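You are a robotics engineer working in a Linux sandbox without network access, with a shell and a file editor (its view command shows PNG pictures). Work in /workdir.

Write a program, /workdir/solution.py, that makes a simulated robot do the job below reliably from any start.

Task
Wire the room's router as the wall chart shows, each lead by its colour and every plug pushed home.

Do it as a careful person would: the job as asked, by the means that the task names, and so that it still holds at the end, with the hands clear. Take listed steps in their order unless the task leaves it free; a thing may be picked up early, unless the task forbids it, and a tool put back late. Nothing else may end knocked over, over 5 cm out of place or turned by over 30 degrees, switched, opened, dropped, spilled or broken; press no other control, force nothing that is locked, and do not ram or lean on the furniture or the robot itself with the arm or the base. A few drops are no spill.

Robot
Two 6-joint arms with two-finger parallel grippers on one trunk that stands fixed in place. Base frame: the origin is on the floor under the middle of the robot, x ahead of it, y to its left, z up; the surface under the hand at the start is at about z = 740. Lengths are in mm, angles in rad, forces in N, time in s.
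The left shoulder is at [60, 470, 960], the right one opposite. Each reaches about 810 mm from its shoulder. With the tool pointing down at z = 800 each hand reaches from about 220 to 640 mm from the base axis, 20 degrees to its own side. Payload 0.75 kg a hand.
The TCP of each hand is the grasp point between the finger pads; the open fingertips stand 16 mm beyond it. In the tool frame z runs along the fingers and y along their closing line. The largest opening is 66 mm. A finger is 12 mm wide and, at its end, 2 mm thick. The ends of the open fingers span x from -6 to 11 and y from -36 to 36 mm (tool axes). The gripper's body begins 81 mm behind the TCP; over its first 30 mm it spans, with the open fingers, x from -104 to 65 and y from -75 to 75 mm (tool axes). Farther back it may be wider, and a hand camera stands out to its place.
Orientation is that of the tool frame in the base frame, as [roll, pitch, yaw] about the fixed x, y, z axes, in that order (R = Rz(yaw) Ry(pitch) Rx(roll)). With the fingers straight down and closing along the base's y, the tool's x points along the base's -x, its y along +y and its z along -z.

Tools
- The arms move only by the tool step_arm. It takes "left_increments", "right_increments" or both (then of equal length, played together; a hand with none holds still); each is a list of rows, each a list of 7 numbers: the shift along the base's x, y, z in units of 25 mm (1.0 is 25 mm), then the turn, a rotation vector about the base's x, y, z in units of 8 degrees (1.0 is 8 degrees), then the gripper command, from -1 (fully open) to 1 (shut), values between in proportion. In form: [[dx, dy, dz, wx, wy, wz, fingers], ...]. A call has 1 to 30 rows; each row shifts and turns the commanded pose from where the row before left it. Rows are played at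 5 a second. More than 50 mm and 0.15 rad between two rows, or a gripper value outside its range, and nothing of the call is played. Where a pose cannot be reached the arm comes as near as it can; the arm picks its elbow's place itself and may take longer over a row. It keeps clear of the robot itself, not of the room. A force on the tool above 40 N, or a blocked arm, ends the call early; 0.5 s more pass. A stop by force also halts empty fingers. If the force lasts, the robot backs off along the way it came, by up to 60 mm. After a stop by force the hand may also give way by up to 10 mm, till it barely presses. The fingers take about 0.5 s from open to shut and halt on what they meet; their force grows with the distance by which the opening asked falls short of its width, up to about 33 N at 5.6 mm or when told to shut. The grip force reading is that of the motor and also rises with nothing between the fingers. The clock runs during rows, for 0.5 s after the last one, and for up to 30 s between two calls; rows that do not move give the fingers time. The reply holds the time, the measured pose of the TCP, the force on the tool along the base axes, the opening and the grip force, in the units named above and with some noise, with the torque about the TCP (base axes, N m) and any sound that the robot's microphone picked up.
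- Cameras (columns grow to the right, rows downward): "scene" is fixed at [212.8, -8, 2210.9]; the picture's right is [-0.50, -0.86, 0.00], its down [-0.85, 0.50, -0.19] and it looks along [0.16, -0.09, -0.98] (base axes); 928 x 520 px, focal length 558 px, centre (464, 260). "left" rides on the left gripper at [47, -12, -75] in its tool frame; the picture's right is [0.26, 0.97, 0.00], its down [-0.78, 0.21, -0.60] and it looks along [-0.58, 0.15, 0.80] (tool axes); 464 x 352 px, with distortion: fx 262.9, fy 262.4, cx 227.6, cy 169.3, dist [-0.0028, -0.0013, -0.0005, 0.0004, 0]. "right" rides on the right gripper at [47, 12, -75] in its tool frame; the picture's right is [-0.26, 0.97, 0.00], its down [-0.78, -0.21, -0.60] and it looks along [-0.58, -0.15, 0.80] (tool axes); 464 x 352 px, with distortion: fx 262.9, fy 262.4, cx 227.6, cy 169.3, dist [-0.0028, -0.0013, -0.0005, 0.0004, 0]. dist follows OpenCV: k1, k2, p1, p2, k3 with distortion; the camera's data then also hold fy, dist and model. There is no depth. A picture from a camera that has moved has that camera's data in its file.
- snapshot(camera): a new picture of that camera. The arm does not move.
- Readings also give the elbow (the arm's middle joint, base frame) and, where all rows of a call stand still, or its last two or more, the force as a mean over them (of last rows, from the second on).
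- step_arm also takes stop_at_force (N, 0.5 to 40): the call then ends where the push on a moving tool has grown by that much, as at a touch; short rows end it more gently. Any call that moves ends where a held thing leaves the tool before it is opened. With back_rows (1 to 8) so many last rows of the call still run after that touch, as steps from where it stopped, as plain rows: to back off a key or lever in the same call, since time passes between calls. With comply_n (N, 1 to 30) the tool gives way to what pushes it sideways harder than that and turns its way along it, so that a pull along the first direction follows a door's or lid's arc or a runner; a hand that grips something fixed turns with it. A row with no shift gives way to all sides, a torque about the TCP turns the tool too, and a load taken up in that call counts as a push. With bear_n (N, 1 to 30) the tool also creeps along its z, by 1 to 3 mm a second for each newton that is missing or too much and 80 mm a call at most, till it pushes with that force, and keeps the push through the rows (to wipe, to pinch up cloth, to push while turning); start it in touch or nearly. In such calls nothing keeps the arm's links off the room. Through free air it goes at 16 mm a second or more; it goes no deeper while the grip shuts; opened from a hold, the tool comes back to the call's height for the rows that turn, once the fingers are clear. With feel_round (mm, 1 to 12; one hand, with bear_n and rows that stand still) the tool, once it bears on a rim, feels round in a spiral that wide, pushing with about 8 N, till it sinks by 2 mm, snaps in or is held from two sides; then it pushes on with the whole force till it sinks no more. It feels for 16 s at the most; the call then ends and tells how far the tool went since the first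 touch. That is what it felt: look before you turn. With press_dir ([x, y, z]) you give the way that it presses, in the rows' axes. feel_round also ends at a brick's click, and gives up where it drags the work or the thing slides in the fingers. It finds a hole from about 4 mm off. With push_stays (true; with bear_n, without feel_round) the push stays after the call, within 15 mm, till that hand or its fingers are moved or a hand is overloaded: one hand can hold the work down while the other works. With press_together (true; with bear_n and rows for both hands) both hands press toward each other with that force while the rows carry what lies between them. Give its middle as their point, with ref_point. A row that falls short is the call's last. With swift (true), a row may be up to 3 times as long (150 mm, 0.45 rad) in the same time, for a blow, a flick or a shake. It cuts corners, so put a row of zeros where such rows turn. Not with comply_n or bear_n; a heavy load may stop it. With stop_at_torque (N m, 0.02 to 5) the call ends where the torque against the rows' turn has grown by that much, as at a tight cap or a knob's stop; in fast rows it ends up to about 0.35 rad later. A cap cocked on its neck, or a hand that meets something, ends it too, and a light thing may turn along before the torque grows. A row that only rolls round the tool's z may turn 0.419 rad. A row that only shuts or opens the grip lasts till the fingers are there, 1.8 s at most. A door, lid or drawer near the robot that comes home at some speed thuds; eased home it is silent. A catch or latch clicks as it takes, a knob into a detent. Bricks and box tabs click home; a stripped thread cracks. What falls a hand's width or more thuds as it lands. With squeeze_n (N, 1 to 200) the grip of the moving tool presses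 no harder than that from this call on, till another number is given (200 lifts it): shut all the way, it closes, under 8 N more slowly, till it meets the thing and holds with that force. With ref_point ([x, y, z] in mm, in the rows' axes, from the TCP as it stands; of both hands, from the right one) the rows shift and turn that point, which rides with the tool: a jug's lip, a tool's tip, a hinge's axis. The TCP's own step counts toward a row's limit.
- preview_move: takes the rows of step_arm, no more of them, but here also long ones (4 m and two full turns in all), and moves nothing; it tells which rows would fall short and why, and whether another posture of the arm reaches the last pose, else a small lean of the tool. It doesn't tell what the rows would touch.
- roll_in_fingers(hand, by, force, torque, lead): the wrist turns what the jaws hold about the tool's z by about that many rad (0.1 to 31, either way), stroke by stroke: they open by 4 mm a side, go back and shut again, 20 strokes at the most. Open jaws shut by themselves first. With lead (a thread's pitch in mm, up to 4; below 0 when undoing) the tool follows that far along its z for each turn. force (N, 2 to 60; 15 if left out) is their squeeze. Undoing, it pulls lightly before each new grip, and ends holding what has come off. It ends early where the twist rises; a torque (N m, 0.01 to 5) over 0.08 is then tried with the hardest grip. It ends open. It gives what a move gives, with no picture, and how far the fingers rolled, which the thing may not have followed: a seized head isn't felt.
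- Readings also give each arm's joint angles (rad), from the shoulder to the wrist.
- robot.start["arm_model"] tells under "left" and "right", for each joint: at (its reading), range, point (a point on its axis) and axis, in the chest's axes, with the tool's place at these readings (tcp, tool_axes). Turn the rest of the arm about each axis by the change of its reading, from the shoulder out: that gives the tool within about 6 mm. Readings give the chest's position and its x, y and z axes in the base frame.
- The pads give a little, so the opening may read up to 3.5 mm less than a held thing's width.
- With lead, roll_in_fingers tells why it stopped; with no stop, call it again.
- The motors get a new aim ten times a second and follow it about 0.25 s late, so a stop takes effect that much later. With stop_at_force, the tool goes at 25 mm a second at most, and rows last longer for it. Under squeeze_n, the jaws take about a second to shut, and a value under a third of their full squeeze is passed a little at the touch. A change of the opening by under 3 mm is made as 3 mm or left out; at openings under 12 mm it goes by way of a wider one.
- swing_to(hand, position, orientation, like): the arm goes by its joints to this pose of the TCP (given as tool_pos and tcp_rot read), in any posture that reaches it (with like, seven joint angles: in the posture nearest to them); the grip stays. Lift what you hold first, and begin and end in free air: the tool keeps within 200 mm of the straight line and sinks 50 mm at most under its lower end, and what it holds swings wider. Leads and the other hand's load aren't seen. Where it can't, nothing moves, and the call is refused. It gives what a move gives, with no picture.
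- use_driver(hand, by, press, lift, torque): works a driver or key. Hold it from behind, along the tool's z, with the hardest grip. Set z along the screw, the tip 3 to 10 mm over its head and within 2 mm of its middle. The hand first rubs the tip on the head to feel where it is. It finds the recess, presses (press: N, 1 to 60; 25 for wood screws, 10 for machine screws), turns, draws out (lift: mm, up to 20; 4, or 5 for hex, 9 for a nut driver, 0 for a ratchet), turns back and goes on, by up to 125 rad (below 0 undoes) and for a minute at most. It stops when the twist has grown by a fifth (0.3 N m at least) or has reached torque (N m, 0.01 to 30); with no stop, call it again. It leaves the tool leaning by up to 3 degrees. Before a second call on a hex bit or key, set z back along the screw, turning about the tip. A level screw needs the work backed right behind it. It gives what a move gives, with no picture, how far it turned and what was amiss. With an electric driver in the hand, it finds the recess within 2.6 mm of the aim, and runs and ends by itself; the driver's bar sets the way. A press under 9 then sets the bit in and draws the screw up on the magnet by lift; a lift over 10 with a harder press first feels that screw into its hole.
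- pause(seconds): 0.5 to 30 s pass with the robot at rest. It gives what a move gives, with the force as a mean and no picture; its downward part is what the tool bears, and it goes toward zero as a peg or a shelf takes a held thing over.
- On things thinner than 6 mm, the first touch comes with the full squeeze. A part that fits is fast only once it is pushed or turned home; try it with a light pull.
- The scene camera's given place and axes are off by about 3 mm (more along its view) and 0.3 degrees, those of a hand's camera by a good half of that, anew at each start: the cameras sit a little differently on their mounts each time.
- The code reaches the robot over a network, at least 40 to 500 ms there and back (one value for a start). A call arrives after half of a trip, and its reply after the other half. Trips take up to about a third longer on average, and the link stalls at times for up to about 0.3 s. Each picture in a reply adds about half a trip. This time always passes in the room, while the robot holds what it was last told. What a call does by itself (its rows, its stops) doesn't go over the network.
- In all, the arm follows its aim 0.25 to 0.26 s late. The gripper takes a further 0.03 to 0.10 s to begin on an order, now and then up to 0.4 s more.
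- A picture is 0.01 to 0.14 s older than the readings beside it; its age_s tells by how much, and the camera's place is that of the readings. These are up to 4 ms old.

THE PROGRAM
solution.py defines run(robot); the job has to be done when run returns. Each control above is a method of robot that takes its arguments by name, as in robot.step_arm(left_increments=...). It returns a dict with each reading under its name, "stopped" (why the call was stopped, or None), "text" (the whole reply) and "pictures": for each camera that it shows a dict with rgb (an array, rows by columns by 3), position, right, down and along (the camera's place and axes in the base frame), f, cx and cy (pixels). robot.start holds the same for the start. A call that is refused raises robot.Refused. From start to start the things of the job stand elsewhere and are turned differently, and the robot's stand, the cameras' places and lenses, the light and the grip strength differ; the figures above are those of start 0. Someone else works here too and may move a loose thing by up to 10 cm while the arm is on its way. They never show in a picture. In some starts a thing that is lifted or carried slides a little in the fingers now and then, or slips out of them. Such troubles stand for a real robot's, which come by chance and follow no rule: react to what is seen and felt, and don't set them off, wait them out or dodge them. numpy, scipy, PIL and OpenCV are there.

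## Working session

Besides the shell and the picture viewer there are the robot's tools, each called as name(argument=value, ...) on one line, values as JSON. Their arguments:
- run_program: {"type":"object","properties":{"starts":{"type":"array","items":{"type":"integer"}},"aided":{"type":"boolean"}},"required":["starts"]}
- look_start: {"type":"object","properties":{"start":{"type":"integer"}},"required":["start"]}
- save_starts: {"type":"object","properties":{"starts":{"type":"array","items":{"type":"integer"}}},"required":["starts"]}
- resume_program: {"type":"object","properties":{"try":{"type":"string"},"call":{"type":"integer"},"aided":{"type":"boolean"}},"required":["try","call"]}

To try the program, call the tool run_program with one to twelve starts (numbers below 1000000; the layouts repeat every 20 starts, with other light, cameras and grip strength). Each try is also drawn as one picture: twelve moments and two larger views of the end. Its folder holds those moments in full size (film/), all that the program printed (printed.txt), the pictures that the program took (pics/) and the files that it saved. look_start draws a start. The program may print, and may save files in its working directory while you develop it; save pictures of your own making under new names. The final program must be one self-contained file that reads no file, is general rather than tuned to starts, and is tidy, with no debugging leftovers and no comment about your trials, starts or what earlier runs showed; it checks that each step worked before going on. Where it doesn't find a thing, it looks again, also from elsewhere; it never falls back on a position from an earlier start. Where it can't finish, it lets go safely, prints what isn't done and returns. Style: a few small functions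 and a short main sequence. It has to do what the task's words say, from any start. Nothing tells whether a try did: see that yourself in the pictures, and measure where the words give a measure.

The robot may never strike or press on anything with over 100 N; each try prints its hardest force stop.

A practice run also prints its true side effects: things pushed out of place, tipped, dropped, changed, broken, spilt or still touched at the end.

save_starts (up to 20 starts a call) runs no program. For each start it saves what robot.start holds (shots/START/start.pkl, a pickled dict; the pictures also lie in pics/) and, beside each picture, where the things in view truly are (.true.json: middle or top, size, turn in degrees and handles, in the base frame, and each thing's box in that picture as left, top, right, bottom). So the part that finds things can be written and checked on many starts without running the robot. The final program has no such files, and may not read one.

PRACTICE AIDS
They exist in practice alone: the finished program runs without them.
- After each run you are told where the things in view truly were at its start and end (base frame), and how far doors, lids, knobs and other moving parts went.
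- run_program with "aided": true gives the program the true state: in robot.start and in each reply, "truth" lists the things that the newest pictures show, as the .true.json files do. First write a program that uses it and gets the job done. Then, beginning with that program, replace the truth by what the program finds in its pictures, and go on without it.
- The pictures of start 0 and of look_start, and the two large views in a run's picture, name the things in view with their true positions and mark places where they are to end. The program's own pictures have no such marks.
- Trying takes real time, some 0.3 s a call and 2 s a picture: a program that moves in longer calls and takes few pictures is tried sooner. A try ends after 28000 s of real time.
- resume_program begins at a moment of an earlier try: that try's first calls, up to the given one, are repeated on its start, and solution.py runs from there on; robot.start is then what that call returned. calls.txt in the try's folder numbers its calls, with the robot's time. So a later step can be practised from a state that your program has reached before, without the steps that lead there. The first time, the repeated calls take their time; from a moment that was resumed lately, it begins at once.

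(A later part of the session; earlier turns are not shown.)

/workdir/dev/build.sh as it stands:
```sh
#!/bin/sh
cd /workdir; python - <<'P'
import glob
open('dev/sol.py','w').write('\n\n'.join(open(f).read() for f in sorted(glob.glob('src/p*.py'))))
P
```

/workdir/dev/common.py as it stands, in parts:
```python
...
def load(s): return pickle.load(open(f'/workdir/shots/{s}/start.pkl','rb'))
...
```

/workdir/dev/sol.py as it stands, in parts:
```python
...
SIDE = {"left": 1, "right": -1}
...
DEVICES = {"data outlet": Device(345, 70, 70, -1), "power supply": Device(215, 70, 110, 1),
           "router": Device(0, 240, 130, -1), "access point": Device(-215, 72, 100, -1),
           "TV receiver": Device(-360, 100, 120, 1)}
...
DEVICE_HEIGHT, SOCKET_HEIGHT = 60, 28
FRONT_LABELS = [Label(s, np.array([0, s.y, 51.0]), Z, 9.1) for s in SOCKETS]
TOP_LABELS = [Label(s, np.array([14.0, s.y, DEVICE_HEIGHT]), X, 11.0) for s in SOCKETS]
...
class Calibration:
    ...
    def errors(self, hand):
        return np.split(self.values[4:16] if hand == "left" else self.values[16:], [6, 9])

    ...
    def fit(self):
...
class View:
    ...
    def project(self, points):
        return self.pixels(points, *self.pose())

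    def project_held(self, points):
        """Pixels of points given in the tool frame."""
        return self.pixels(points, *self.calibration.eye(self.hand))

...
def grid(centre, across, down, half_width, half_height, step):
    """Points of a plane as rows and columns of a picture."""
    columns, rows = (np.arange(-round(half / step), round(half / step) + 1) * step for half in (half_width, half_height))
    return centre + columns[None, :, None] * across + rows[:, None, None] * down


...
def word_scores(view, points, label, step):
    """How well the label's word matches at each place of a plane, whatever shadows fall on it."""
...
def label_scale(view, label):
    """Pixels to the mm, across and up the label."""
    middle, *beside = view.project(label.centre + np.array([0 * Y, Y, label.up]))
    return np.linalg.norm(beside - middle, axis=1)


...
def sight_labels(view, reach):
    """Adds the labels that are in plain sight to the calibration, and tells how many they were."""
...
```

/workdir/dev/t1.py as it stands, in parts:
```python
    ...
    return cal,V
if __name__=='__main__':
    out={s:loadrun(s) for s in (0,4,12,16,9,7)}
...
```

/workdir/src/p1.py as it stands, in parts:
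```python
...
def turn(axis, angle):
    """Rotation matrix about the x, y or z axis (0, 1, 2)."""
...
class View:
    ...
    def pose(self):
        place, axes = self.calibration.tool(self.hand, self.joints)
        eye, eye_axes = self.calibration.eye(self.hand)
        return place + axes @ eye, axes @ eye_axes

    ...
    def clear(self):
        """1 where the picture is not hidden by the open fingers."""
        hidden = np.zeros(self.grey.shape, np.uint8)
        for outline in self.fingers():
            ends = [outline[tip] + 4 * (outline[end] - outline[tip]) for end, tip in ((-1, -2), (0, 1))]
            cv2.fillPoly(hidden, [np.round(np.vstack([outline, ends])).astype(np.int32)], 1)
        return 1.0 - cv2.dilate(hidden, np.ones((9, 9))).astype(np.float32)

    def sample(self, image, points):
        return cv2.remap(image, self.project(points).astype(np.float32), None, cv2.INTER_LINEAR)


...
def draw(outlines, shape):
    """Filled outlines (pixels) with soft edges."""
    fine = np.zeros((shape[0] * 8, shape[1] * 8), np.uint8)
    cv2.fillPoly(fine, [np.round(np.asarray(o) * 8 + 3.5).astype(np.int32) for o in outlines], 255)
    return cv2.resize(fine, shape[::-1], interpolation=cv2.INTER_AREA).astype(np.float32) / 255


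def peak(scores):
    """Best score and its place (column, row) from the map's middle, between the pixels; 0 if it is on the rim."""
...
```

```bash
cd /workdir && cat > dev/t2.py <<'E'
import sys; sys.path.insert(0,'dev')
from t1 import *
import sol
out=pickle.load(open('dev/cal.pkl','rb'))
# fill in missing
for s,(cal,V) in out.items():
    for h in SIDE:
        for v in V[h]:
            if sum(w.hand==h for w,_,_ in cal.sightings)<5: sight_labels(v,16); cal.fit()
        for v in V[h]: sight_labels(v,6)
        cal.fit()
LB=FRONT_LABELS+TOP_LABELS; C=np.array([l.centre for l in LB])
cals=[c for c,_ in out.values()]
idx=[[np.linalg.norm(p[:,None]-C,axis=2).argmin(1) for v,p,q in c.sightings] for c in cals]
def geo(g): return C+g.reshape(16,3)
def res(x):
    G=geo(x[:48]); r=[x[:48]/3]
    for i,c in enumerate(cals):
        sc=x[48+28*i:76+28*i]; c.values=c.EXPECTED+sc*c.SPREAD
        a=np.concatenate([(v.project(G[k])-q).ravel()/.4 for (v,p,q),k in zip(c.sightings,idx[i])]+[(v.project_held(p)-q).ravel()/.3 for v,p,q in c.fingertips])
        r+=[a/(1+a*a/4)**.25,sc,[(c.values[0]-525)/1,(c.values[2]-740)/.3,c.values[3]/.001]]
    return np.concatenate(r)
x0=np.concatenate([np.zeros(48)]+[(c.values-c.EXPECTED)/c.SPREAD for c in cals])
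x=least_squares(res,x0,method='lm',xtol=1e-5,ftol=1e-6).x; res(x)
G=geo(x[:48]); cnt=np.bincount(np.concatenate([k for i in idx for k in i]))
for l,g,n in zip(LB,G,cnt): print(l.socket,g,n)
for (s,(c,V)),ix in zip(out.items(),idx):
    r=np.concatenate([v.project(G[k])-q for (v,p,q),k in zip(c.sightings,ix)])
    print(s,c.values[:4],np.sqrt((r**2).mean(0)),np.abs(r).max(0),np.degrees(c.errors('left')[0]),np.degrees(c.errors('right')[0]))
# label sizes
for l in LB:
    sc=[]
    for size in np.arange(8,14.1,.5):
        b=[]
        for s,(c,V) in out.items():
            for v,p,q in c.sightings:
                if np.abs(p-l.centre).sum(1).min()<.1 and label_scale(v,l).min()>1:
                    b.append(word_scores(v,grid(l.centre,-Y,-l.up,28,16,.4),l._replace(size=size),.4).max())
        sc.append(np.median(b) if b else 0)
    print(l.socket.device,l.socket.word,np.arange(8,14.1,.5)[np.argmax(sc)],np.array(sc),len(b))
E
python dev/t2.py
```

```text
Socket(device='data outlet', word='NET', y=345) [  3.34 345.11  52.12] 15
Socket(device='power supply', word='DC', y=215) [  3.28 214.83  51.99] 17
Socket(device='router', word='NET', y=84) [ 3.69 84.2  51.62] 23
Socket(device='router', word='DC', y=28) [ 3.44 27.87 51.65] 21
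Socket(device='router', word='AP', y=-28) [  2.9  -27.96  51.91] 20
Socket(device='router', word='TV', y=-84) [  2.92 -84.26  52.  ] 19
Socket(device='access point', word='AP', y=-215) [   2.6  -215.34   51.9 ] 18
Socket(device='TV receiver', word='TV', y=-360) [   1.9  -359.87   52.7 ] 8
Socket(device='data outlet', word='NET', y=345) [ 17.47 345.31  62.88] 19
Socket(device='power supply', word='DC', y=215) [ 17.64 215.09  62.67] 21
Socket(device='router', word='NET', y=84) [17.97 84.4  62.27] 24
Socket(device='router', word='DC', y=28) [17.57 28.06 62.37] 19
Socket(device='router', word='AP', y=-28) [ 17.06 -27.9   62.84] 21
Socket(device='router', word='TV', y=-84) [ 17.05 -84.25  62.78] 20
Socket(device='access point', word='AP', y=-215) [  16.74 -215.33   62.8 ] 20
Socket(device='TV receiver', word='TV', y=-360) [  16.   -360.11   63.33] 10
0 [ 520.   -166.07  739.92   -0.  ] [0.37 0.25] [1.21 0.55] [-0.08  0.13 -0.29  0.61  1.31  1.45] [-0.58  0.06 -0.16  0.73  2.36 -3.81]
4 [527.67  34.69 740.1   -0.  ] [0.19 0.18] [0.43 0.54] [ 0.4  -0.12 -0.13 -1.18 -1.23 -2.5 ] [ 0.64 -0.08  0.16 -1.96 -1.46  1.6 ]
12 [525.8   34.63 740.13  -0.  ] [0.4 0.3] [1.29 1.15] [ 0.62 -0.11 -0.14 -1.97 -0.72  0.91] [-0.92 -0.06 -0.01  1.28  0.7  -1.17]
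16 [ 525.88 -165.9   740.16    0.  ] [0.23 0.19] [0.68 0.56] [ 0.97 -0.11 -0.11 -2.06  0.02  0.86] [ 0.45  0.09 -0.08 -1.43 -0.55  2.4 ]
9 [527.32 -68.1  740.16  -0.  ] [0.28 0.22] [0.66 0.59] [-0.82 -0.21  0.28  1.03 -2.3  -2.15] [-0.41  0.   -0.15  0.18 -0.15 -2.9 ]
7 [528.74 -61.19 739.82   0.  ] [0.46 0.35] [1.18 1.15] [ 1.29  0.09 -0.22 -1.79  0.28  0.65] [ 1.87 -0.26  0.67 -3.53 -3.62  2.31]
data outlet NET 9.0 [0.71 0.9  0.92 0.81 0.66 0.53 0.45 0.45 0.46 0.45 0.42 0.4  0.35] 7
power supply DC 9.0 [0.75 0.87 0.92 0.89 0.81 0.71 0.61 0.52 0.44 0.42 0.41 0.41 0.4 ] 5
router NET 9.0 [0.71 0.91 0.94 0.84 0.68 0.54 0.45 0.42 0.43 0.43 0.42 0.4  0.35] 9
router DC 8.5 [0.84 0.93 0.92 0.84 0.73 0.61 0.5  0.41 0.36 0.35 0.35 0.35 0.35] 6
router AP 9.0 [0.84 0.93 0.95 0.9  0.81 0.71 0.61 0.52 0.46 0.43 0.4  0.39 0.37] 6
router TV 9.0 [0.85 0.94 0.95 0.9  0.81 0.69 0.58 0.51 0.47 0.43 0.41 0.4  0.39] 8
access point AP 9.0 [0.82 0.91 0.94 0.9  0.83 0.73 0.63 0.55 0.48 0.45 0.42 0.4  0.39] 8
TV receiver TV 9.0 [0.82 0.94 0.96 0.94 0.88 0.79 0.69 0.59 0.51 0.48 0.47 0.46 0.45] 4
data outlet NET 8.0 [0 0 0 0 0 0 0 0 0 0 0 0 0] 0
power supply DC 8.0 [0 0 0 0 0 0 0 0 0 0 0 0 0] 0
router NET 8.0 [0 0 0 0 0 0 0 0 0 0 0 0 0] 0
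router DC 8.0 [0 0 0 0 0 0 0 0 0 0 0 0 0] 0
router AP 8.0 [0 0 0 0 0 0 0 0 0 0 0 0 0] 0
router TV 8.0 [0 0 0 0 0 0 0 0 0 0 0 0 0] 0
access point AP 8.0 [0 0 0 0 0 0 0 0 0 0 0 0 0] 0
TV receiver TV 8.0 [0 0 0 0 0 0 0 0 0 0 0 0 0] 0
```

```bash
cd /workdir && cat > dev/t3.py <<'E'
import sys; sys.path.insert(0,'dev')
from t1 import *
out=pickle.load(open('dev/cal.pkl','rb'))
rows=[]
for s,(cal,V) in out.items():
    ims=[]
    for v in V['left'][1:3]+V['right'][1:3]:
        G=grid(np.array([-110,v.pose()[0][1],10]),-Y,-X,240,150,1.)
        im=v.sample(v.rgb*(0.3+.7*v.clear())[...,None],G)
        for t in v.truth:
            if 'plug' in t['name']:
                p=turn(2,-cal.values[3])@(np.array(t['centre'])-cal.values[:3]); u=(240-(p[1]-G[150,240,1]),150-(p[0]+110))
                cv2.circle(im,(int(u[0]),int(u[1])),2,(255,0,0),-1)
        ims.append(im)
    rows.append(np.hstack(ims))
cv2.imwrite('view/m.png',np.vstack(rows)[...,::-1])
E
python dev/t3.py
```

```text
[ WARN:0@1.036] global loadsave.cpp:1063 imwrite_ Unsupported depth image for selected encoder is fallbacked to CV_8U.
```

View /workdir/view/m.png

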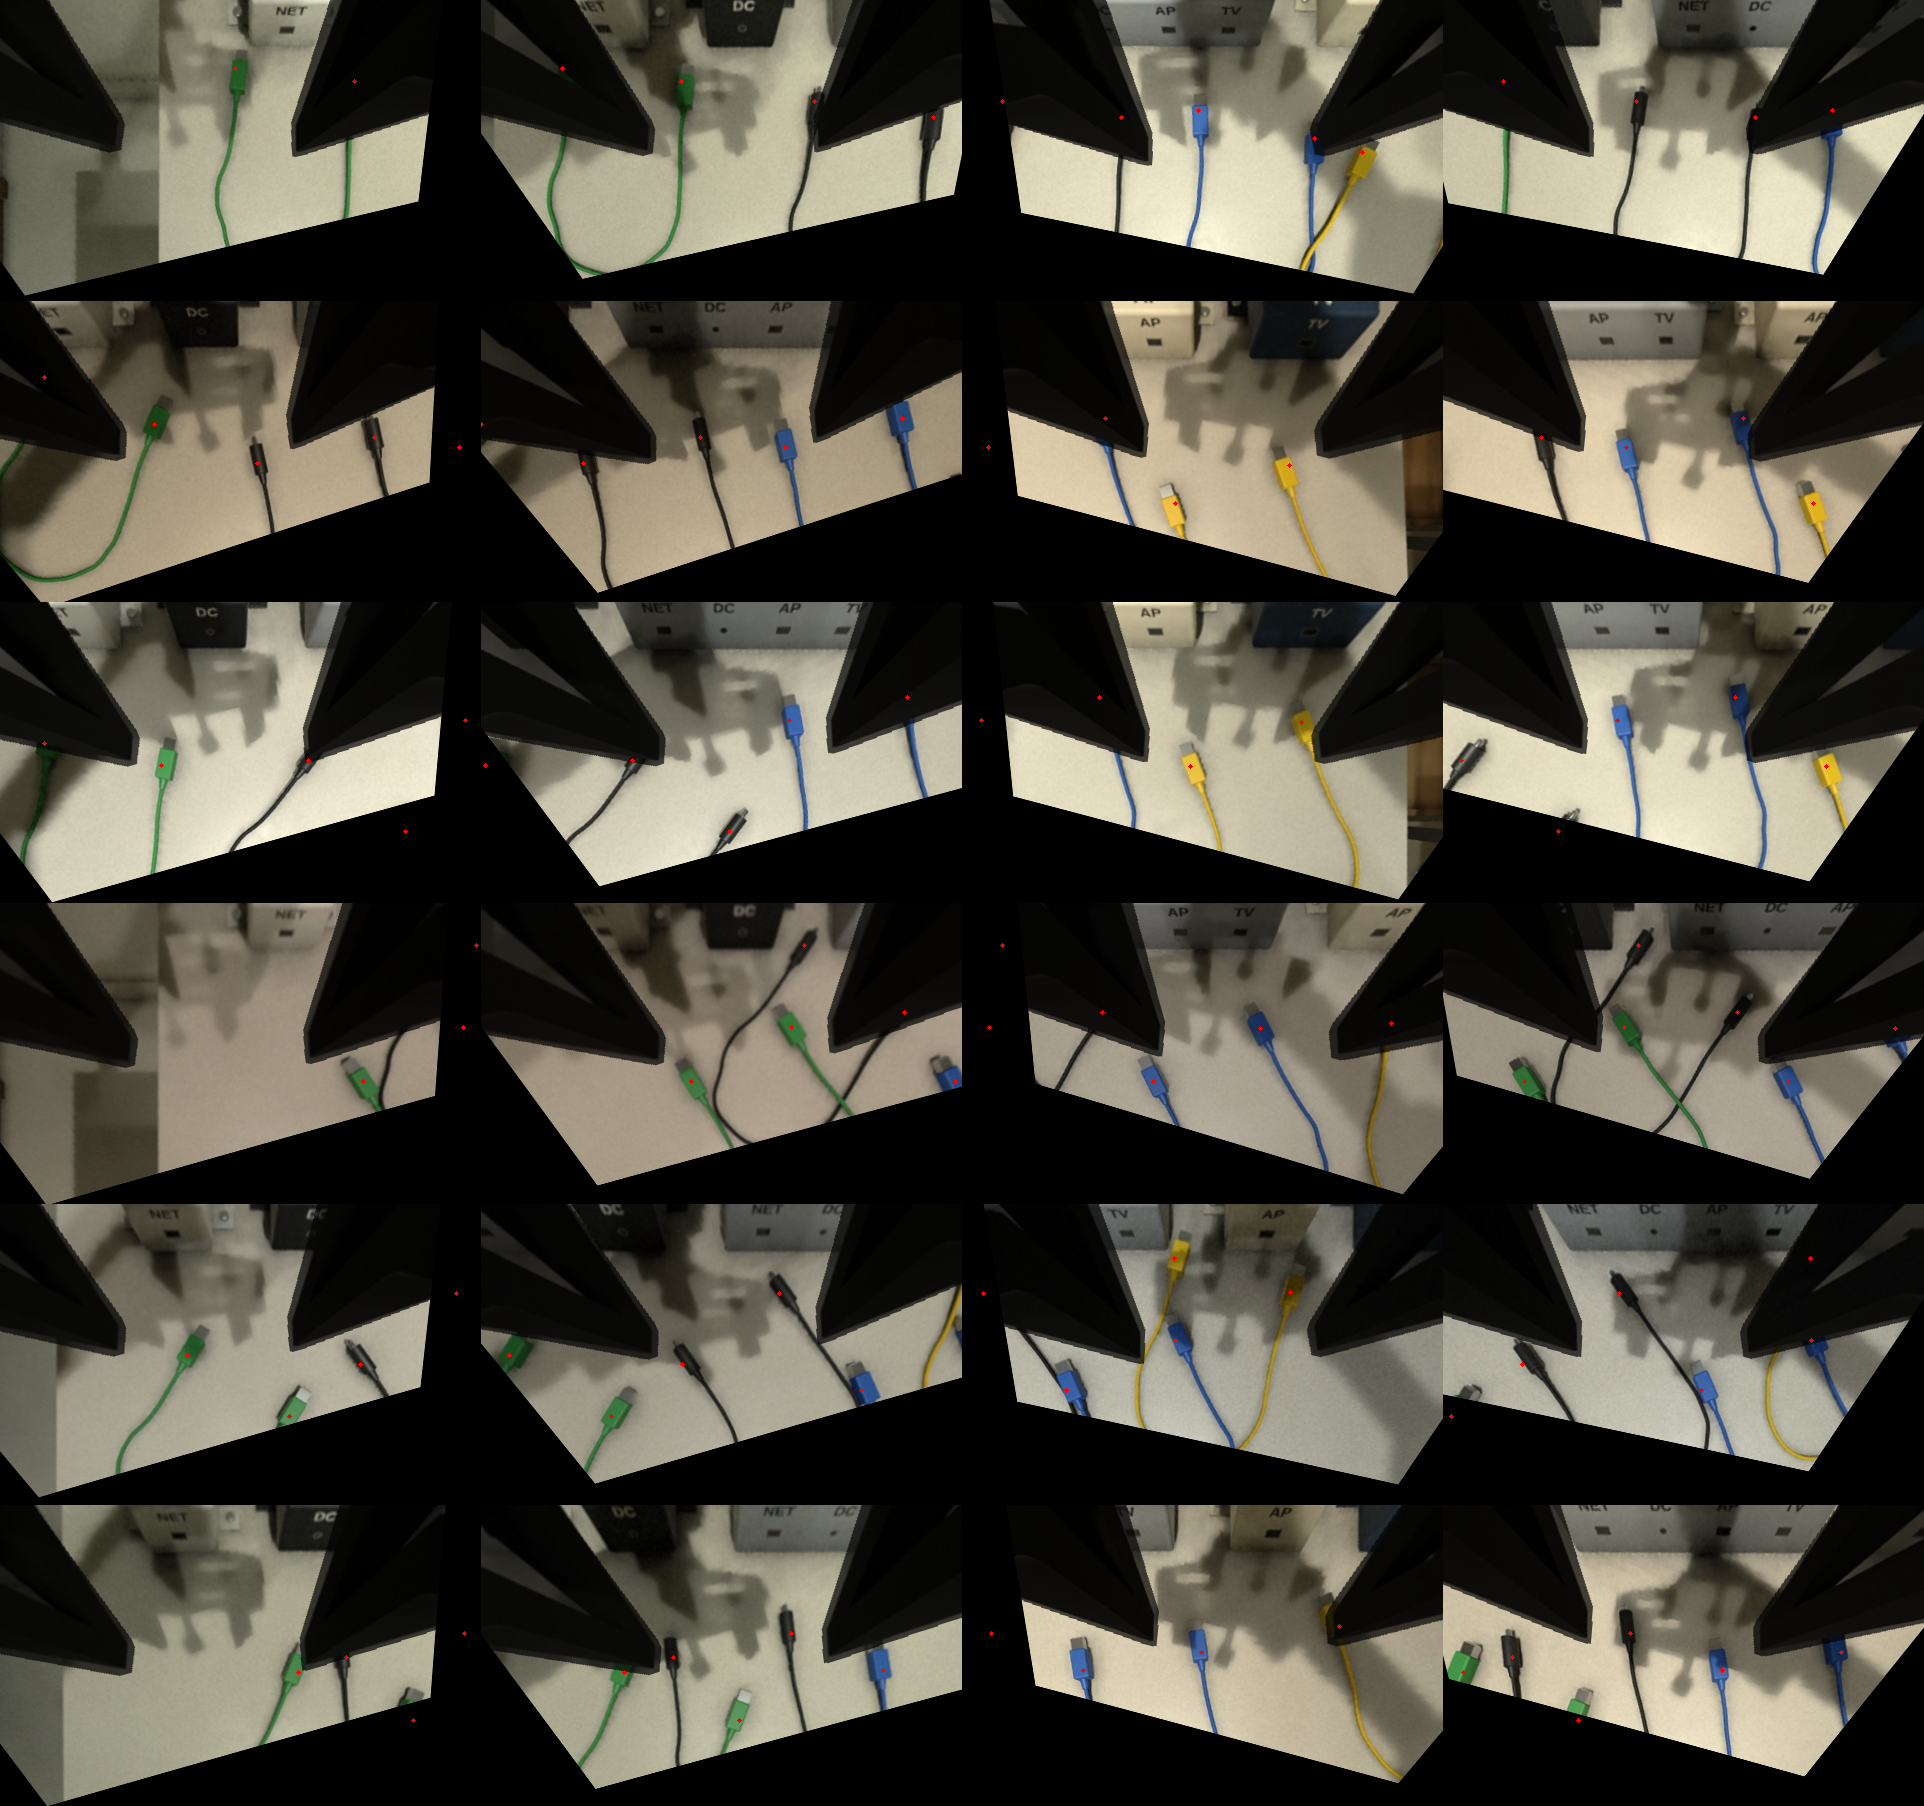

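```bash
cd /workdir && cat > dev/t4.py <<'E'
import sys; sys.path.insert(0,'dev')
from t1 import *
out=pickle.load(open('dev/cal.pkl','rb'))
ims={'c':[],'k':[]}
for s,(cal,V) in out.items():
    for v in V['left']+V['right']:
        for t in v.truth:
            if 'plug' not in t['name']: continue
            p=turn(2,-cal.values[3])@(np.array(t['centre'])-cal.values[:3]); a=np.radians(t['yaw']+90); R=turn(2,a)
            k='k' if 'black' in t['name'] else 'c'
            p[2]=7 if k=='k' else 14
            G=grid(p,-R[:,1],-R[:,0],18,40,.2); d=v.pose()[0]-p
            if v.sample(v.clear(),G).min()<.99: continue
            im=v.sample(v.rgb,G); im=np.clip(im*200/np.percentile(im,90),0,255)
            for j in range(0,401,50): im[j,:12]=(255,0,0)
            for j in range(15,180,25): im[:12,j]=(255,0,0)
            im=np.ascontiguousarray(im.astype(np.uint8)); e=R.T@d
            cv2.putText(im,'%d %d %d'%tuple(e),(15,395),0,.5,(255,0,0),1)
            ims[k].append((np.hypot(e[0],e[1])/e[2]*150+np.linalg.norm(d),im))
rows=[np.hstack([i for _,i in sorted(ims[k],key=lambda a:a[0])[:10]]) for k in 'ck']
cv2.imwrite('view/m.png',np.vstack(rows)[...,::-1])
E
python dev/t4.py
```

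```text
(no output)
```

View /workdir/view/m.png

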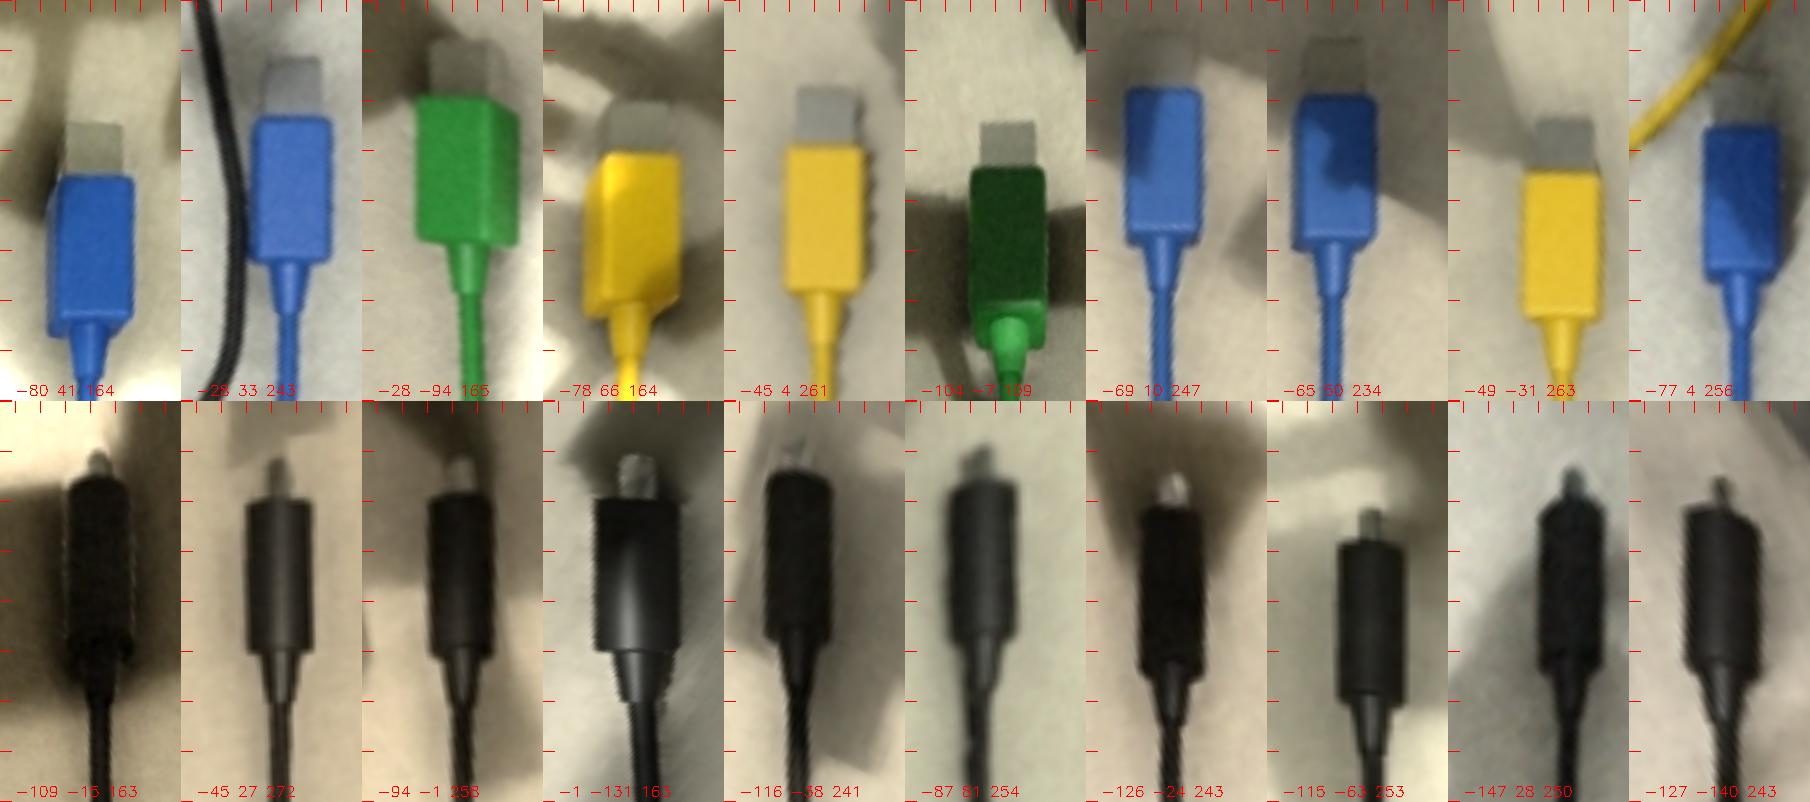

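```bash
cd /workdir && cat > src/p2.py <<'E'
# ---------------------------------------------------------------- finding plugs

Plug = namedtuple("Plug", "colour place heading score")  # place: the middle of its body; heading: of its nose, degrees
Shape = namedtuple("Shape", "half_length width nose")

COLOURS = ("blue", "green", "yellow", "black")
LYING_HEIGHT = 7.0
TABLE_FRONT, TABLE_LEFT, TABLE_RIGHT = -290, 455, -440


def shape_of(colour):
    return Shape(15, 14, 10) if colour == "black" else Shape(14, 16, 14)


def box(low, high):
    return np.array(np.meshgrid(*zip(low, high))).reshape(3, -1).T


def cone(*rings):
    """Points round the x axis, for each (x, radius)."""
    angles = np.linspace(0, 2 * np.pi, 12, endpoint=False)
    return np.array([[x, radius * np.cos(a), radius * np.sin(a)] for x, radius in rings for a in angles])


def plug_solids(colour):
    """Body, sleeve and the start of the cable; then the nose and more cable, which may look like anything."""
    half, width, nose = shape_of(colour)
    body = cone((-half, 6.9), (half, 6.9)) if colour == "black" else box((-half, -7.8, -6.8), (half, 7.8, 6.8))
    return ([body, cone((-half, 4), (-half - 11, 2.6)), cone((-half - 11, 2), (-half - 22, 2))],
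            [cone((half + 2.5, 3), (half + nose, 3)), cone((-half - 22, 4), (-half - 30, 4))])


def device_solids(margin):
    return [box((-margin, d.y - d.width / 2 - margin, 0), (d.depth, d.y + d.width / 2 + margin, DEVICE_HEIGHT))
            for d in DEVICES.values()]


def table_pixels(view, also_hidden=()):
    """1 where neither fingers nor devices nor the given solids stand before the table."""
    hidden = np.zeros(view.grey.shape, np.uint8)
    for solid in [*device_solids(1), *also_hidden]:
        cv2.fillConvexPoly(hidden, cv2.convexHull(np.round(view.project(solid)).astype(np.int32)), 1)
    return view.clear() * (1 - hidden)


def colour_maps(view):
    """For each colour of lead, how much each pixel looks like it (0 to 1)."""
    spots = grid(np.array([-140, 0, 0]), Y, X, 430, 130, 8)
    table = np.median(view.sample(view.rgb, spots)[view.sample(table_pixels(view), spots) > 0.99], axis=0)
    rgb = cv2.GaussianBlur(view.rgb, (0, 0), 0.6) / table
    red, green, blue = np.log(rgb + 0.05).transpose(2, 0, 1)
    tints = {"blue": (blue - red - 0.25) / 0.5, "green": (green - np.maximum(red, blue) - 0.1) / 0.3,
             "yellow": (np.minimum(red, green + 0.15) - blue - 0.35) / 0.5}
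    maps = {colour: np.clip(tint, 0, 1).astype(np.float32) for colour, tint in tints.items()}
    bright = rgb.max(axis=2).astype(np.float32)
    size = 2 * round(14 * view.focal[0] / view.pose()[0][2]) + 1
    around = cv2.morphologyEx(bright, cv2.MORPH_CLOSE, cv2.getStructuringElement(cv2.MORPH_ELLIPSE, (size, size)))
    dark = np.clip((0.68 - bright / (around + 0.01)) / 0.3, 0, 1) * np.clip((0.55 - bright) / 0.2, 0, 1)
    maps["black"] = dark * (1 - np.max(list(maps.values()), axis=0))
    return maps


def plug_kernel(colour, place, heading, eye, step):
    """Weights that add up a plug's outline, as seen from the eye, and take off its surroundings."""
    half = round(52 / step)
    drawn = []
    for solids in plug_solids(colour):
        layers = []
        for solid in solids:
            rays = place + solid @ turn(2, np.radians(heading)).T - eye
            flat = eye + rays * (place[2] - eye[2]) / rays[:, 2:] - place
            layers.append(draw([cv2.convexHull((half - flat[:, 1::-1] / step).astype(np.float32))], (2 * half + 1,) * 2))
        drawn.append(np.max(layers, axis=0))
    inside, unknown = drawn
    rim = 2 * round(4 / step) + 1
    around = cv2.dilate(inside, cv2.getStructuringElement(cv2.MORPH_ELLIPSE, (rim, rim))) - inside
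    around *= 1 - unknown
    return inside / inside.sum() - around / around.sum()


def fit_plug(view, colour, tint, place, headings, step, reach):
    """The plug that fits the tint best within reach of a place, at one of the headings."""
    eye = view.pose()[0]
    patch = view.sample(tint, grid(place, -Y, -X, 52 + reach, 52 + reach, step))
    fits = [peak(cv2.matchTemplate(patch, plug_kernel(colour, place, h, eye, step), cv2.TM_CCORR)) for h in headings]
    best = int(np.argmax([score for score, _ in fits]))
    score, shift = fits[best]
    return Plug(colour, place - step * np.r_[shift[::-1], 0], (headings[best] + 180) % 360 - 180, score)


def find_plugs(view, also_hidden=()):
    """The plugs that lie on the table in plain sight."""
    seen = table_pixels(view, also_hidden)
    spots = grid(np.array([-125, (TABLE_LEFT + TABLE_RIGHT) / 2, LYING_HEIGHT]), -Y, -X,
                 (TABLE_LEFT - TABLE_RIGHT) / 2, 165, 2)
    whole = cv2.erode(view.sample(seen, spots), np.ones((7, 7))) > 0.99
    plugs = []
    for colour, tint in colour_maps(view).items():
        tint = tint * seen
        bulk = cv2.blur(view.sample(tint, spots), (6, 6)) * whole
        for _ in range(6):
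            row, column = np.unravel_index(bulk.argmax(), bulk.shape)
            if bulk[row, column] < 0.6:
                break
            cv2.circle(bulk, (int(column), int(row)), 9, 0, -1)
            plug = fit_plug(view, colour, tint, spots[row, column], np.arange(-180, 180, 15), 2, 16)
            if plug.score < 0.35 or any(p.colour == colour and distance(p.place, plug.place) < 10 for p in plugs):
                continue
            plug = fit_plug(view, colour, tint, plug.place, plug.heading + np.arange(-10, 11, 2), 0.8, 4)
            body = plug.place + plug_solids(colour)[0][0] @ turn(2, np.radians(plug.heading)).T
            if plug.score > 0.5 and view.sample(seen, body[None]).mean() > 0.7:
                plugs.append(plug)
    return plugs


def distance(a, b):
    return float(np.linalg.norm(np.subtract(a, b)[:2]))
E
dev/build.sh; cat > dev/t5.py <<'E'
import sys; sys.path.insert(0,'dev')
from t1 import *
out=pickle.load(open('dev/cal.pkl','rb'))
obs={}; tp=[];t0=time.time();n=0
for s,(cal,V) in out.items():
    allt={(t['name'],tuple(t['centre'])):t for v in V['left']+V['right'] for t in v.truth if 'plug' in t['name']}
    T=[(t['name'].split()[0],turn(2,-cal.values[3])@(np.array(t['centre'])-cal.values[:3]),t['yaw']+90,t) for t in allt.values()]
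    obs[s]=[]
    for h in SIDE:
      for i,v in enumerate(V[h]):
        try: P=find_plugs(v)
        except Exception as e: print(s,h,i,'EXC',e); continue
        n+=1;hit=set()
        for p in P:
            c=[(distance(p.place,t[1]),j) for j,t in enumerate(T) if t[0]==p.colour]
            if not c or min(c)[0]>22: print(s,h,i,'FALSE',p.colour,p.place,p.heading,round(p.score,2)); continue
            t=T[min(c)[1]]; hit.add(min(c)[1]); dh=(p.heading-t[2]+180)%360-180
            if abs(dh)>6: print(s,h,i,'heading',p.colour,dh,round(p.score,2))
            tp.append((p.colour=='black',p.score,dh)); obs[s].append((h,i,v.project(p.place),t[3],p.score))
        for j,t in enumerate(T):
            if j not in hit and v.sample(table_pixels(v),grid(t[1],Y,X,18,26,2)).min()>.99: print(s,h,i,'MISS',t[0],t[1],np.linalg.norm(v.pose()[0]-t[1]).round())
tp=np.array(tp)
for k in (0,1): a=tp[tp[:,0]==k]; print(len(a),np.percentile(a[:,1],[0,5,25,50,100]),a[:,2].mean(),a[:,2].std())
print((time.time()-t0)/n)
pickle.dump(obs,open('dev/obs.pkl','wb'))
E
python dev/t5.py
```

```text
0 left 1 heading green -180.0 0.76
0 left 2 heading green -179.0 0.77
0 left 2 FALSE black [-118.14   26.79    7.  ] -6 0.5
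0 left 4 heading green -179.0 0.8
0 left 4 heading black -179.0 0.71
0 left 4 FALSE black [-24.4  249.46   7.  ] 120 0.52
0 left 6 heading green 179.0 0.81
0 left 7 heading green -179.0 0.78
0 left 8 heading green 178.0 0.51
0 right 2 heading black 179.0 0.73
0 right 4 heading black 179.0 0.56
0 right 5 heading black -11.0 0.68
4 left 0 heading green -179.0 0.75
4 left 1 FALSE black [-23.03 239.52   7.  ] 15 0.54
4 left 4 heading blue 174.0 0.6
4 left 6 FALSE black [-19.57  98.9    7.  ] -90 0.5
4 left 8 heading green 179.0 0.77
4 right 1 FALSE black [ -13.52 -371.21    7.  ] 96 0.52
4 right 4 heading blue -180.0 0.65
4 right 6 heading blue -172.0 0.55
4 right 8 FALSE black [  46.82 -417.17    7.  ] -2 0.55
12 left 4 heading black 7.0 0.59
12 left 7 heading green -129.0 0.62
12 left 7 heading black -180.0 0.55
12 right 0 heading yellow -180.0 0.77
12 right 0 FALSE black [  35.53 -416.55    7.  ] -4 0.61
12 right 5 FALSE black [ -87.13 -152.3     7.  ] -165 0.51
12 right 6 heading yellow 103.0 0.55
12 right 6 FALSE black [  32.15 -284.62    7.  ] -11 0.52
12 right 8 heading yellow -173.0 0.52
16 left 5 FALSE black [-55.61 183.11   7.  ] 150 0.56
16 right 4 heading black -178.0 0.76
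16 right 4 heading black -180.0 0.73
16 right 5 heading black 175.0 0.75
16 right 7 FALSE black [  20.73 -167.69    7.  ] 178 0.51
9 left 2 heading blue 129.0 0.52
9 left 5 FALSE black [-26.55  72.28   7.  ] 116 0.54
9 left 5 heading black 9.0 0.58
9 left 6 FALSE black [-20.7 203.7   7. ] -90 0.54
9 left 7 FALSE black [ 13.52 302.09   7.  ] -176 0.52
9 right 1 heading blue 179.0 0.75
9 right 2 heading black -180.0 0.7
9 right 5 heading black 178.0 0.66
9 right 6 FALSE black [  24.27 -161.09    7.  ] -178 0.53
9 right 6 FALSE black [   2.76 -154.71    7.  ] -30 0.6
7 right 2 heading blue -180.0 0.74
7 right 2 heading black -180.0 0.75
7 right 4 heading black 179.0 0.73
7 right 4 heading black 13.0 0.53
7 right 5 heading black -174.0 0.54
7 right 6 FALSE black [   9.98 -151.8     7.  ] 176 0.55
110 [0.51 0.55 0.76 0.83 0.89] -7.336363636363636 68.33344413079776
52 [0.52 0.54 0.63 0.71 0.88] -6.576923076923077 85.53032439160128
0.30296659028088607
```

```bash
cd /workdir && cat > dev/t6.py <<'E'
import sys; sys.path.insert(0,'dev')
from t1 import *
out=pickle.load(open('dev/cal.pkl','rb'))
cases=[(0,'left',4),(0,'right',5),(4,'left',1),(4,'right',8),(12,'left',7),(12,'right',5),(16,'left',5),(9,'left',5),(9,'right',6),(7,'right',4),(0,'left',2),(12,'left',4)]
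ims=[]
for s,h,i in cases:
    v=out[s][1][h][i]; m=colour_maps(v)['black']*table_pixels(v)
    ims.append(np.hstack([v.rgb[::-1,::-1],np.dstack([m*255]*3)[::-1,::-1]]))
M=np.vstack([np.hstack(ims[i:i+2]) for i in range(0,12,2)])
cv2.imwrite('view/m.png',cv2.resize(M[...,::-1].astype(np.uint8),None,fx=.8,fy=.8,interpolation=cv2.INTER_AREA))
E
python dev/t6.py
```

```text
(no output)
```

View /workdir/view/m.png

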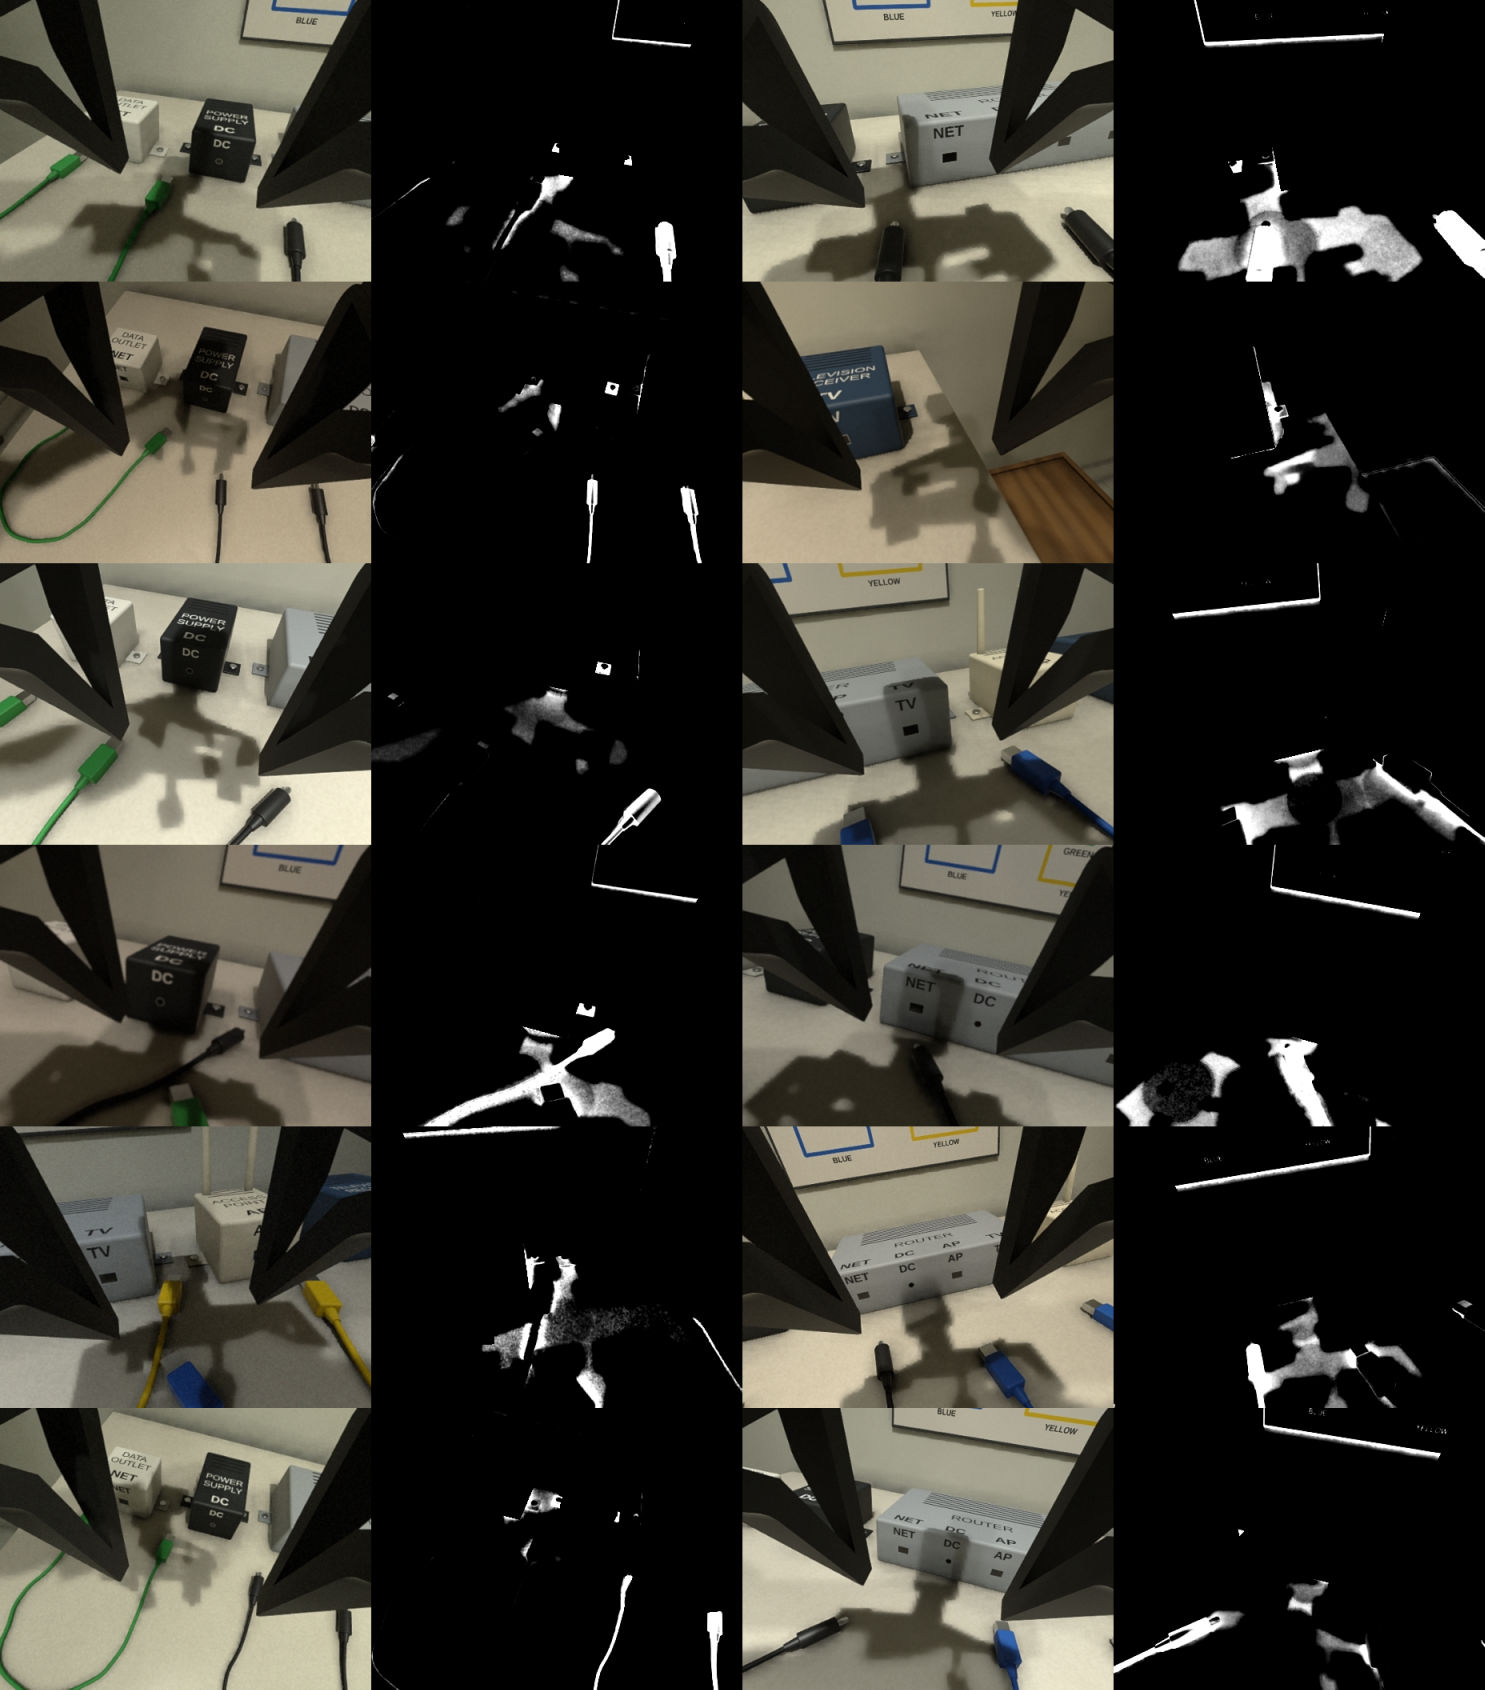

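```bash
cd /workdir && python - <<'E'
s=open('src/p2.py').read()
a=s.index('def colour_maps'); b=s.index('def distance')
s=s[:a]+'''def colour_maps(view):
    """For each colour of lead, how much each pixel looks like it; a plug stands out from the table by about 1."""
    spots = grid(np.array([-140, 0, 0]), Y, X, 430, 130, 8)
    table = np.median(view.sample(view.rgb, spots)[view.sample(table_pixels(view), spots) > 0.99], axis=0)
    red, green, blue = np.log(cv2.GaussianBlur(view.rgb, (0, 0), 0.6) / table + 0.05).transpose(2, 0, 1)
    tints = {"blue": (blue - red - 0.25) / 0.5, "green": (green - np.maximum(red, blue) - 0.1) / 0.3,
             "yellow": (np.minimum(red, green + 0.15) - blue - 0.35) / 0.5}
    maps = {colour: np.clip(tint, 0, 1).astype(np.float32) for colour, tint in tints.items()}
    maps["black"] = (np.max([red, green, blue], axis=0) / -1.3).astype(np.float32)
    return maps


def evidence(view, also_hidden=()):
    """For each colour its map, and the pixels that count: those that nothing hides, not even another lead."""
    maps, seen = colour_maps(view), table_pixels(view, also_hidden)
    others = {colour: np.max([maps[c] for c in COLOURS if c not in (colour, "black")], axis=0) for colour in COLOURS}
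    return {colour: (maps[colour], seen * (others[colour] < 0.5)) for colour in COLOURS}


def plug_masks(colour, place, heading, eye, step):
    """A plug's outline as seen from the eye, and its surroundings, on the level plane through its place."""
    half = round(52 / step)
    drawn = []
    for solids in plug_solids(colour):
        layers = []
        for solid in solids:
            rays = place + solid @ turn(2, np.radians(heading)).T - eye
            flat = eye + rays * (place[2] - eye[2]) / rays[:, 2:] - place
            layers.append(draw([cv2.convexHull((half - flat[:, 1::-1] / step).astype(np.float32))], (2 * half + 1,) * 2))
        drawn.append(np.max(layers, axis=0))
    inside, unknown = drawn
    rim = 2 * round(4 / step) + 1
    around = (cv2.dilate(inside, cv2.getStructuringElement(cv2.MORPH_ELLIPSE, (rim, rim))) - inside) * (1 - unknown)
    return inside / inside.sum(), around / around.sum()


def fit_plug(view, colour, maps, place, headings, step, reach):
    """The plug that fits best within reach of a place, at one of the headings."""
    eye = view.pose()[0]
    tint, seen = (view.sample(m, grid(place, -Y, -X, 52 + reach, 52 + reach, step)) for m in maps)
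    plugs = []
    for heading in headings:
        masks = plug_masks(colour, place, heading, eye, step)
        shares = [cv2.matchTemplate(seen, mask, cv2.TM_CCORR) for mask in masks]
        inside, around = (cv2.matchTemplate(tint * seen, mask, cv2.TM_CCORR) / np.maximum(share, 0.1)
                          for mask, share in zip(masks, shares))
        score, shift = peak((inside - around) * np.clip(np.minimum(shares[0] / 0.8, shares[1] / 0.6), 0, 1))
        plugs.append(Plug(colour, place - step * np.r_[shift[::-1], 0], (heading + 180) % 360 - 180, score))
    return max(plugs, key=lambda plug: plug.score)


def find_plugs(view, colours, also_hidden=()):
    """The plugs of these colours that lie on the table in plain sight."""
    spots = grid(np.array([-125, (TABLE_LEFT + TABLE_RIGHT) / 2, LYING_HEIGHT]), -Y, -X,
                 (TABLE_LEFT - TABLE_RIGHT) / 2, 165, 2)
    maps, plugs = evidence(view, also_hidden), []
    for colour in colours:
        tint, seen = (view.sample(m, spots) for m in maps[colour])
        bulk = cv2.blur(cv2.morphologyEx(tint * seen, cv2.MORPH_TOPHAT, np.ones((15, 15))) * seen, (6, 6))
        for _ in range(8):
            row, column = np.unravel_index(bulk.argmax(), bulk.shape)
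            if bulk[row, column] < 0.55:
                break
            cv2.circle(bulk, (int(column), int(row)), 9, 0, -1)
            rough = fit_plug(view, colour, maps[colour], spots[row, column], np.arange(-180, 180, 15), 2, 18)
            if rough.score > 0.4:
                headings = rough.heading + np.add.outer([0, 180], np.arange(-10, 11, 2)).ravel()
                plugs.append(fit_plug(view, colour, maps[colour], rough.place, headings, 0.8, 6))
    return distinct([plug for plug in plugs if plug.score > 0.6])


def distinct(plugs):
    """The best sighting of each plug, best first."""
    kept = []
    for plug in sorted(plugs, key=lambda p: -p.score):
        if not any(k.colour == plug.colour and distance(k.place, plug.place) < 20 for k in kept):
            kept.append(plug)
    return kept


'''+s[b:]
open('src/p2.py','w').write(s)
E
dev/build.sh; sed -i 's/find_plugs(v)/find_plugs(v,COLOURS)/' dev/t5.py; python dev/t5.py
```

```text
0 left 2 FALSE black [-117.42   26.89    7.  ] -6 0.63
0 left 4 heading green -179.0 0.85
0 left 5 heading black 171.0 0.64
0 right 5 heading black -7.0 0.82
0 right 6 heading black 175.0 0.64
4 left 4 MISS black [-96.88  43.     5.87] 199.0
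4 left 8 FALSE black [ 39.05 253.49   7.  ] 0 0.68
4 right 6 heading blue -174.0 0.69
4 right 7 FALSE black [ -14.36 -377.09    7.  ] 92 0.68
4 right 8 FALSE black [  22.53 -416.66    7.  ] -2 0.74
12 left 5 heading blue 179.0 0.75
12 left 7 heading green -159.0 0.71
12 right 0 FALSE black [  33.87 -416.19    7.  ] 2 0.72
12 right 2 MISS black [-118.13  117.87    5.64] 345.0
12 right 8 FALSE black [  32.32 -416.13    7.  ] 4 0.7
12 right 8 heading yellow -175.0 0.65
16 left 2 heading blue -12.0 0.64
16 left 5 FALSE black [-58.78 186.4    7.  ] 148 0.74
16 right 4 heading black -180.0 0.87
16 right 5 heading black 177.0 0.9
16 right 5 FALSE black [-62.31 185.32   7.  ] 150 0.86
9 left 1 MISS black [-120.44  160.48    5.52] 301.0
9 left 2 heading blue -30.0 0.61
9 right 4 FALSE black [-86.29  31.06   7.  ] 36 0.61
9 right 5 heading black 178.0 0.88
9 right 5 heading yellow 179.0 0.85
9 right 6 heading yellow 177.0 0.88
9 right 6 heading blue -179.0 0.79
7 left 4 heading black -179.0 0.9
7 left 6 FALSE black [-17.9  212.52   7.  ] 109 0.6
7 right 5 heading black -177.0 0.74
118 [0.61 0.66 0.83 0.85 0.91] -3.2457627118644066 45.63226936575824
52 [0.62 0.64 0.71 0.76 0.95] 3.2115384615384617 64.79860413336954
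1.0776497258080378
```

```bash
cd /workdir && cat > dev/t6.py <<'E'
import sys; sys.path.insert(0,'dev')
from t1 import *
out=pickle.load(open('dev/cal.pkl','rb'))
cases=[(0,'left',4),(4,'left',4),(4,'right',8),(12,'right',2),(12,'left',5),(16,'right',5),(9,'left',1),(9,'right',5),(7,'left',4),(7,'left',6),(4,'right',7),(9,'right',4)]
def overlay(v,P):
    im=np.ascontiguousarray(np.clip(v.rgb*220/np.percentile(v.rgb,97),0,255).astype(np.uint8))
    for p in P:
        for so in plug_solids(p.colour)[0]:
            cv2.polylines(im,[cv2.convexHull((v.project(p.place+so@turn(2,np.radians(p.heading)).T)*16).astype(np.int32))],True,(255,0,0),1,cv2.LINE_AA,4)
    im=np.ascontiguousarray(im[::-1,::-1])
    for p in P: cv2.putText(im,'%.2f'%p.score,tuple((np.array([463,351])-v.project(p.place)+[12,0]).astype(int)),0,.45,(255,0,255),1)
    return im
if __name__=='__main__':
    ims=[overlay(out[s][1][h][i],find_plugs(out[s][1][h][i],COLOURS)) for s,h,i in cases]
    M=np.vstack([np.hstack(ims[i:i+4]) for i in range(0,12,4)])
    cv2.imwrite('view/m.png',M[...,::-1])
E
python dev/t6.py
```

```text
(no output)
```

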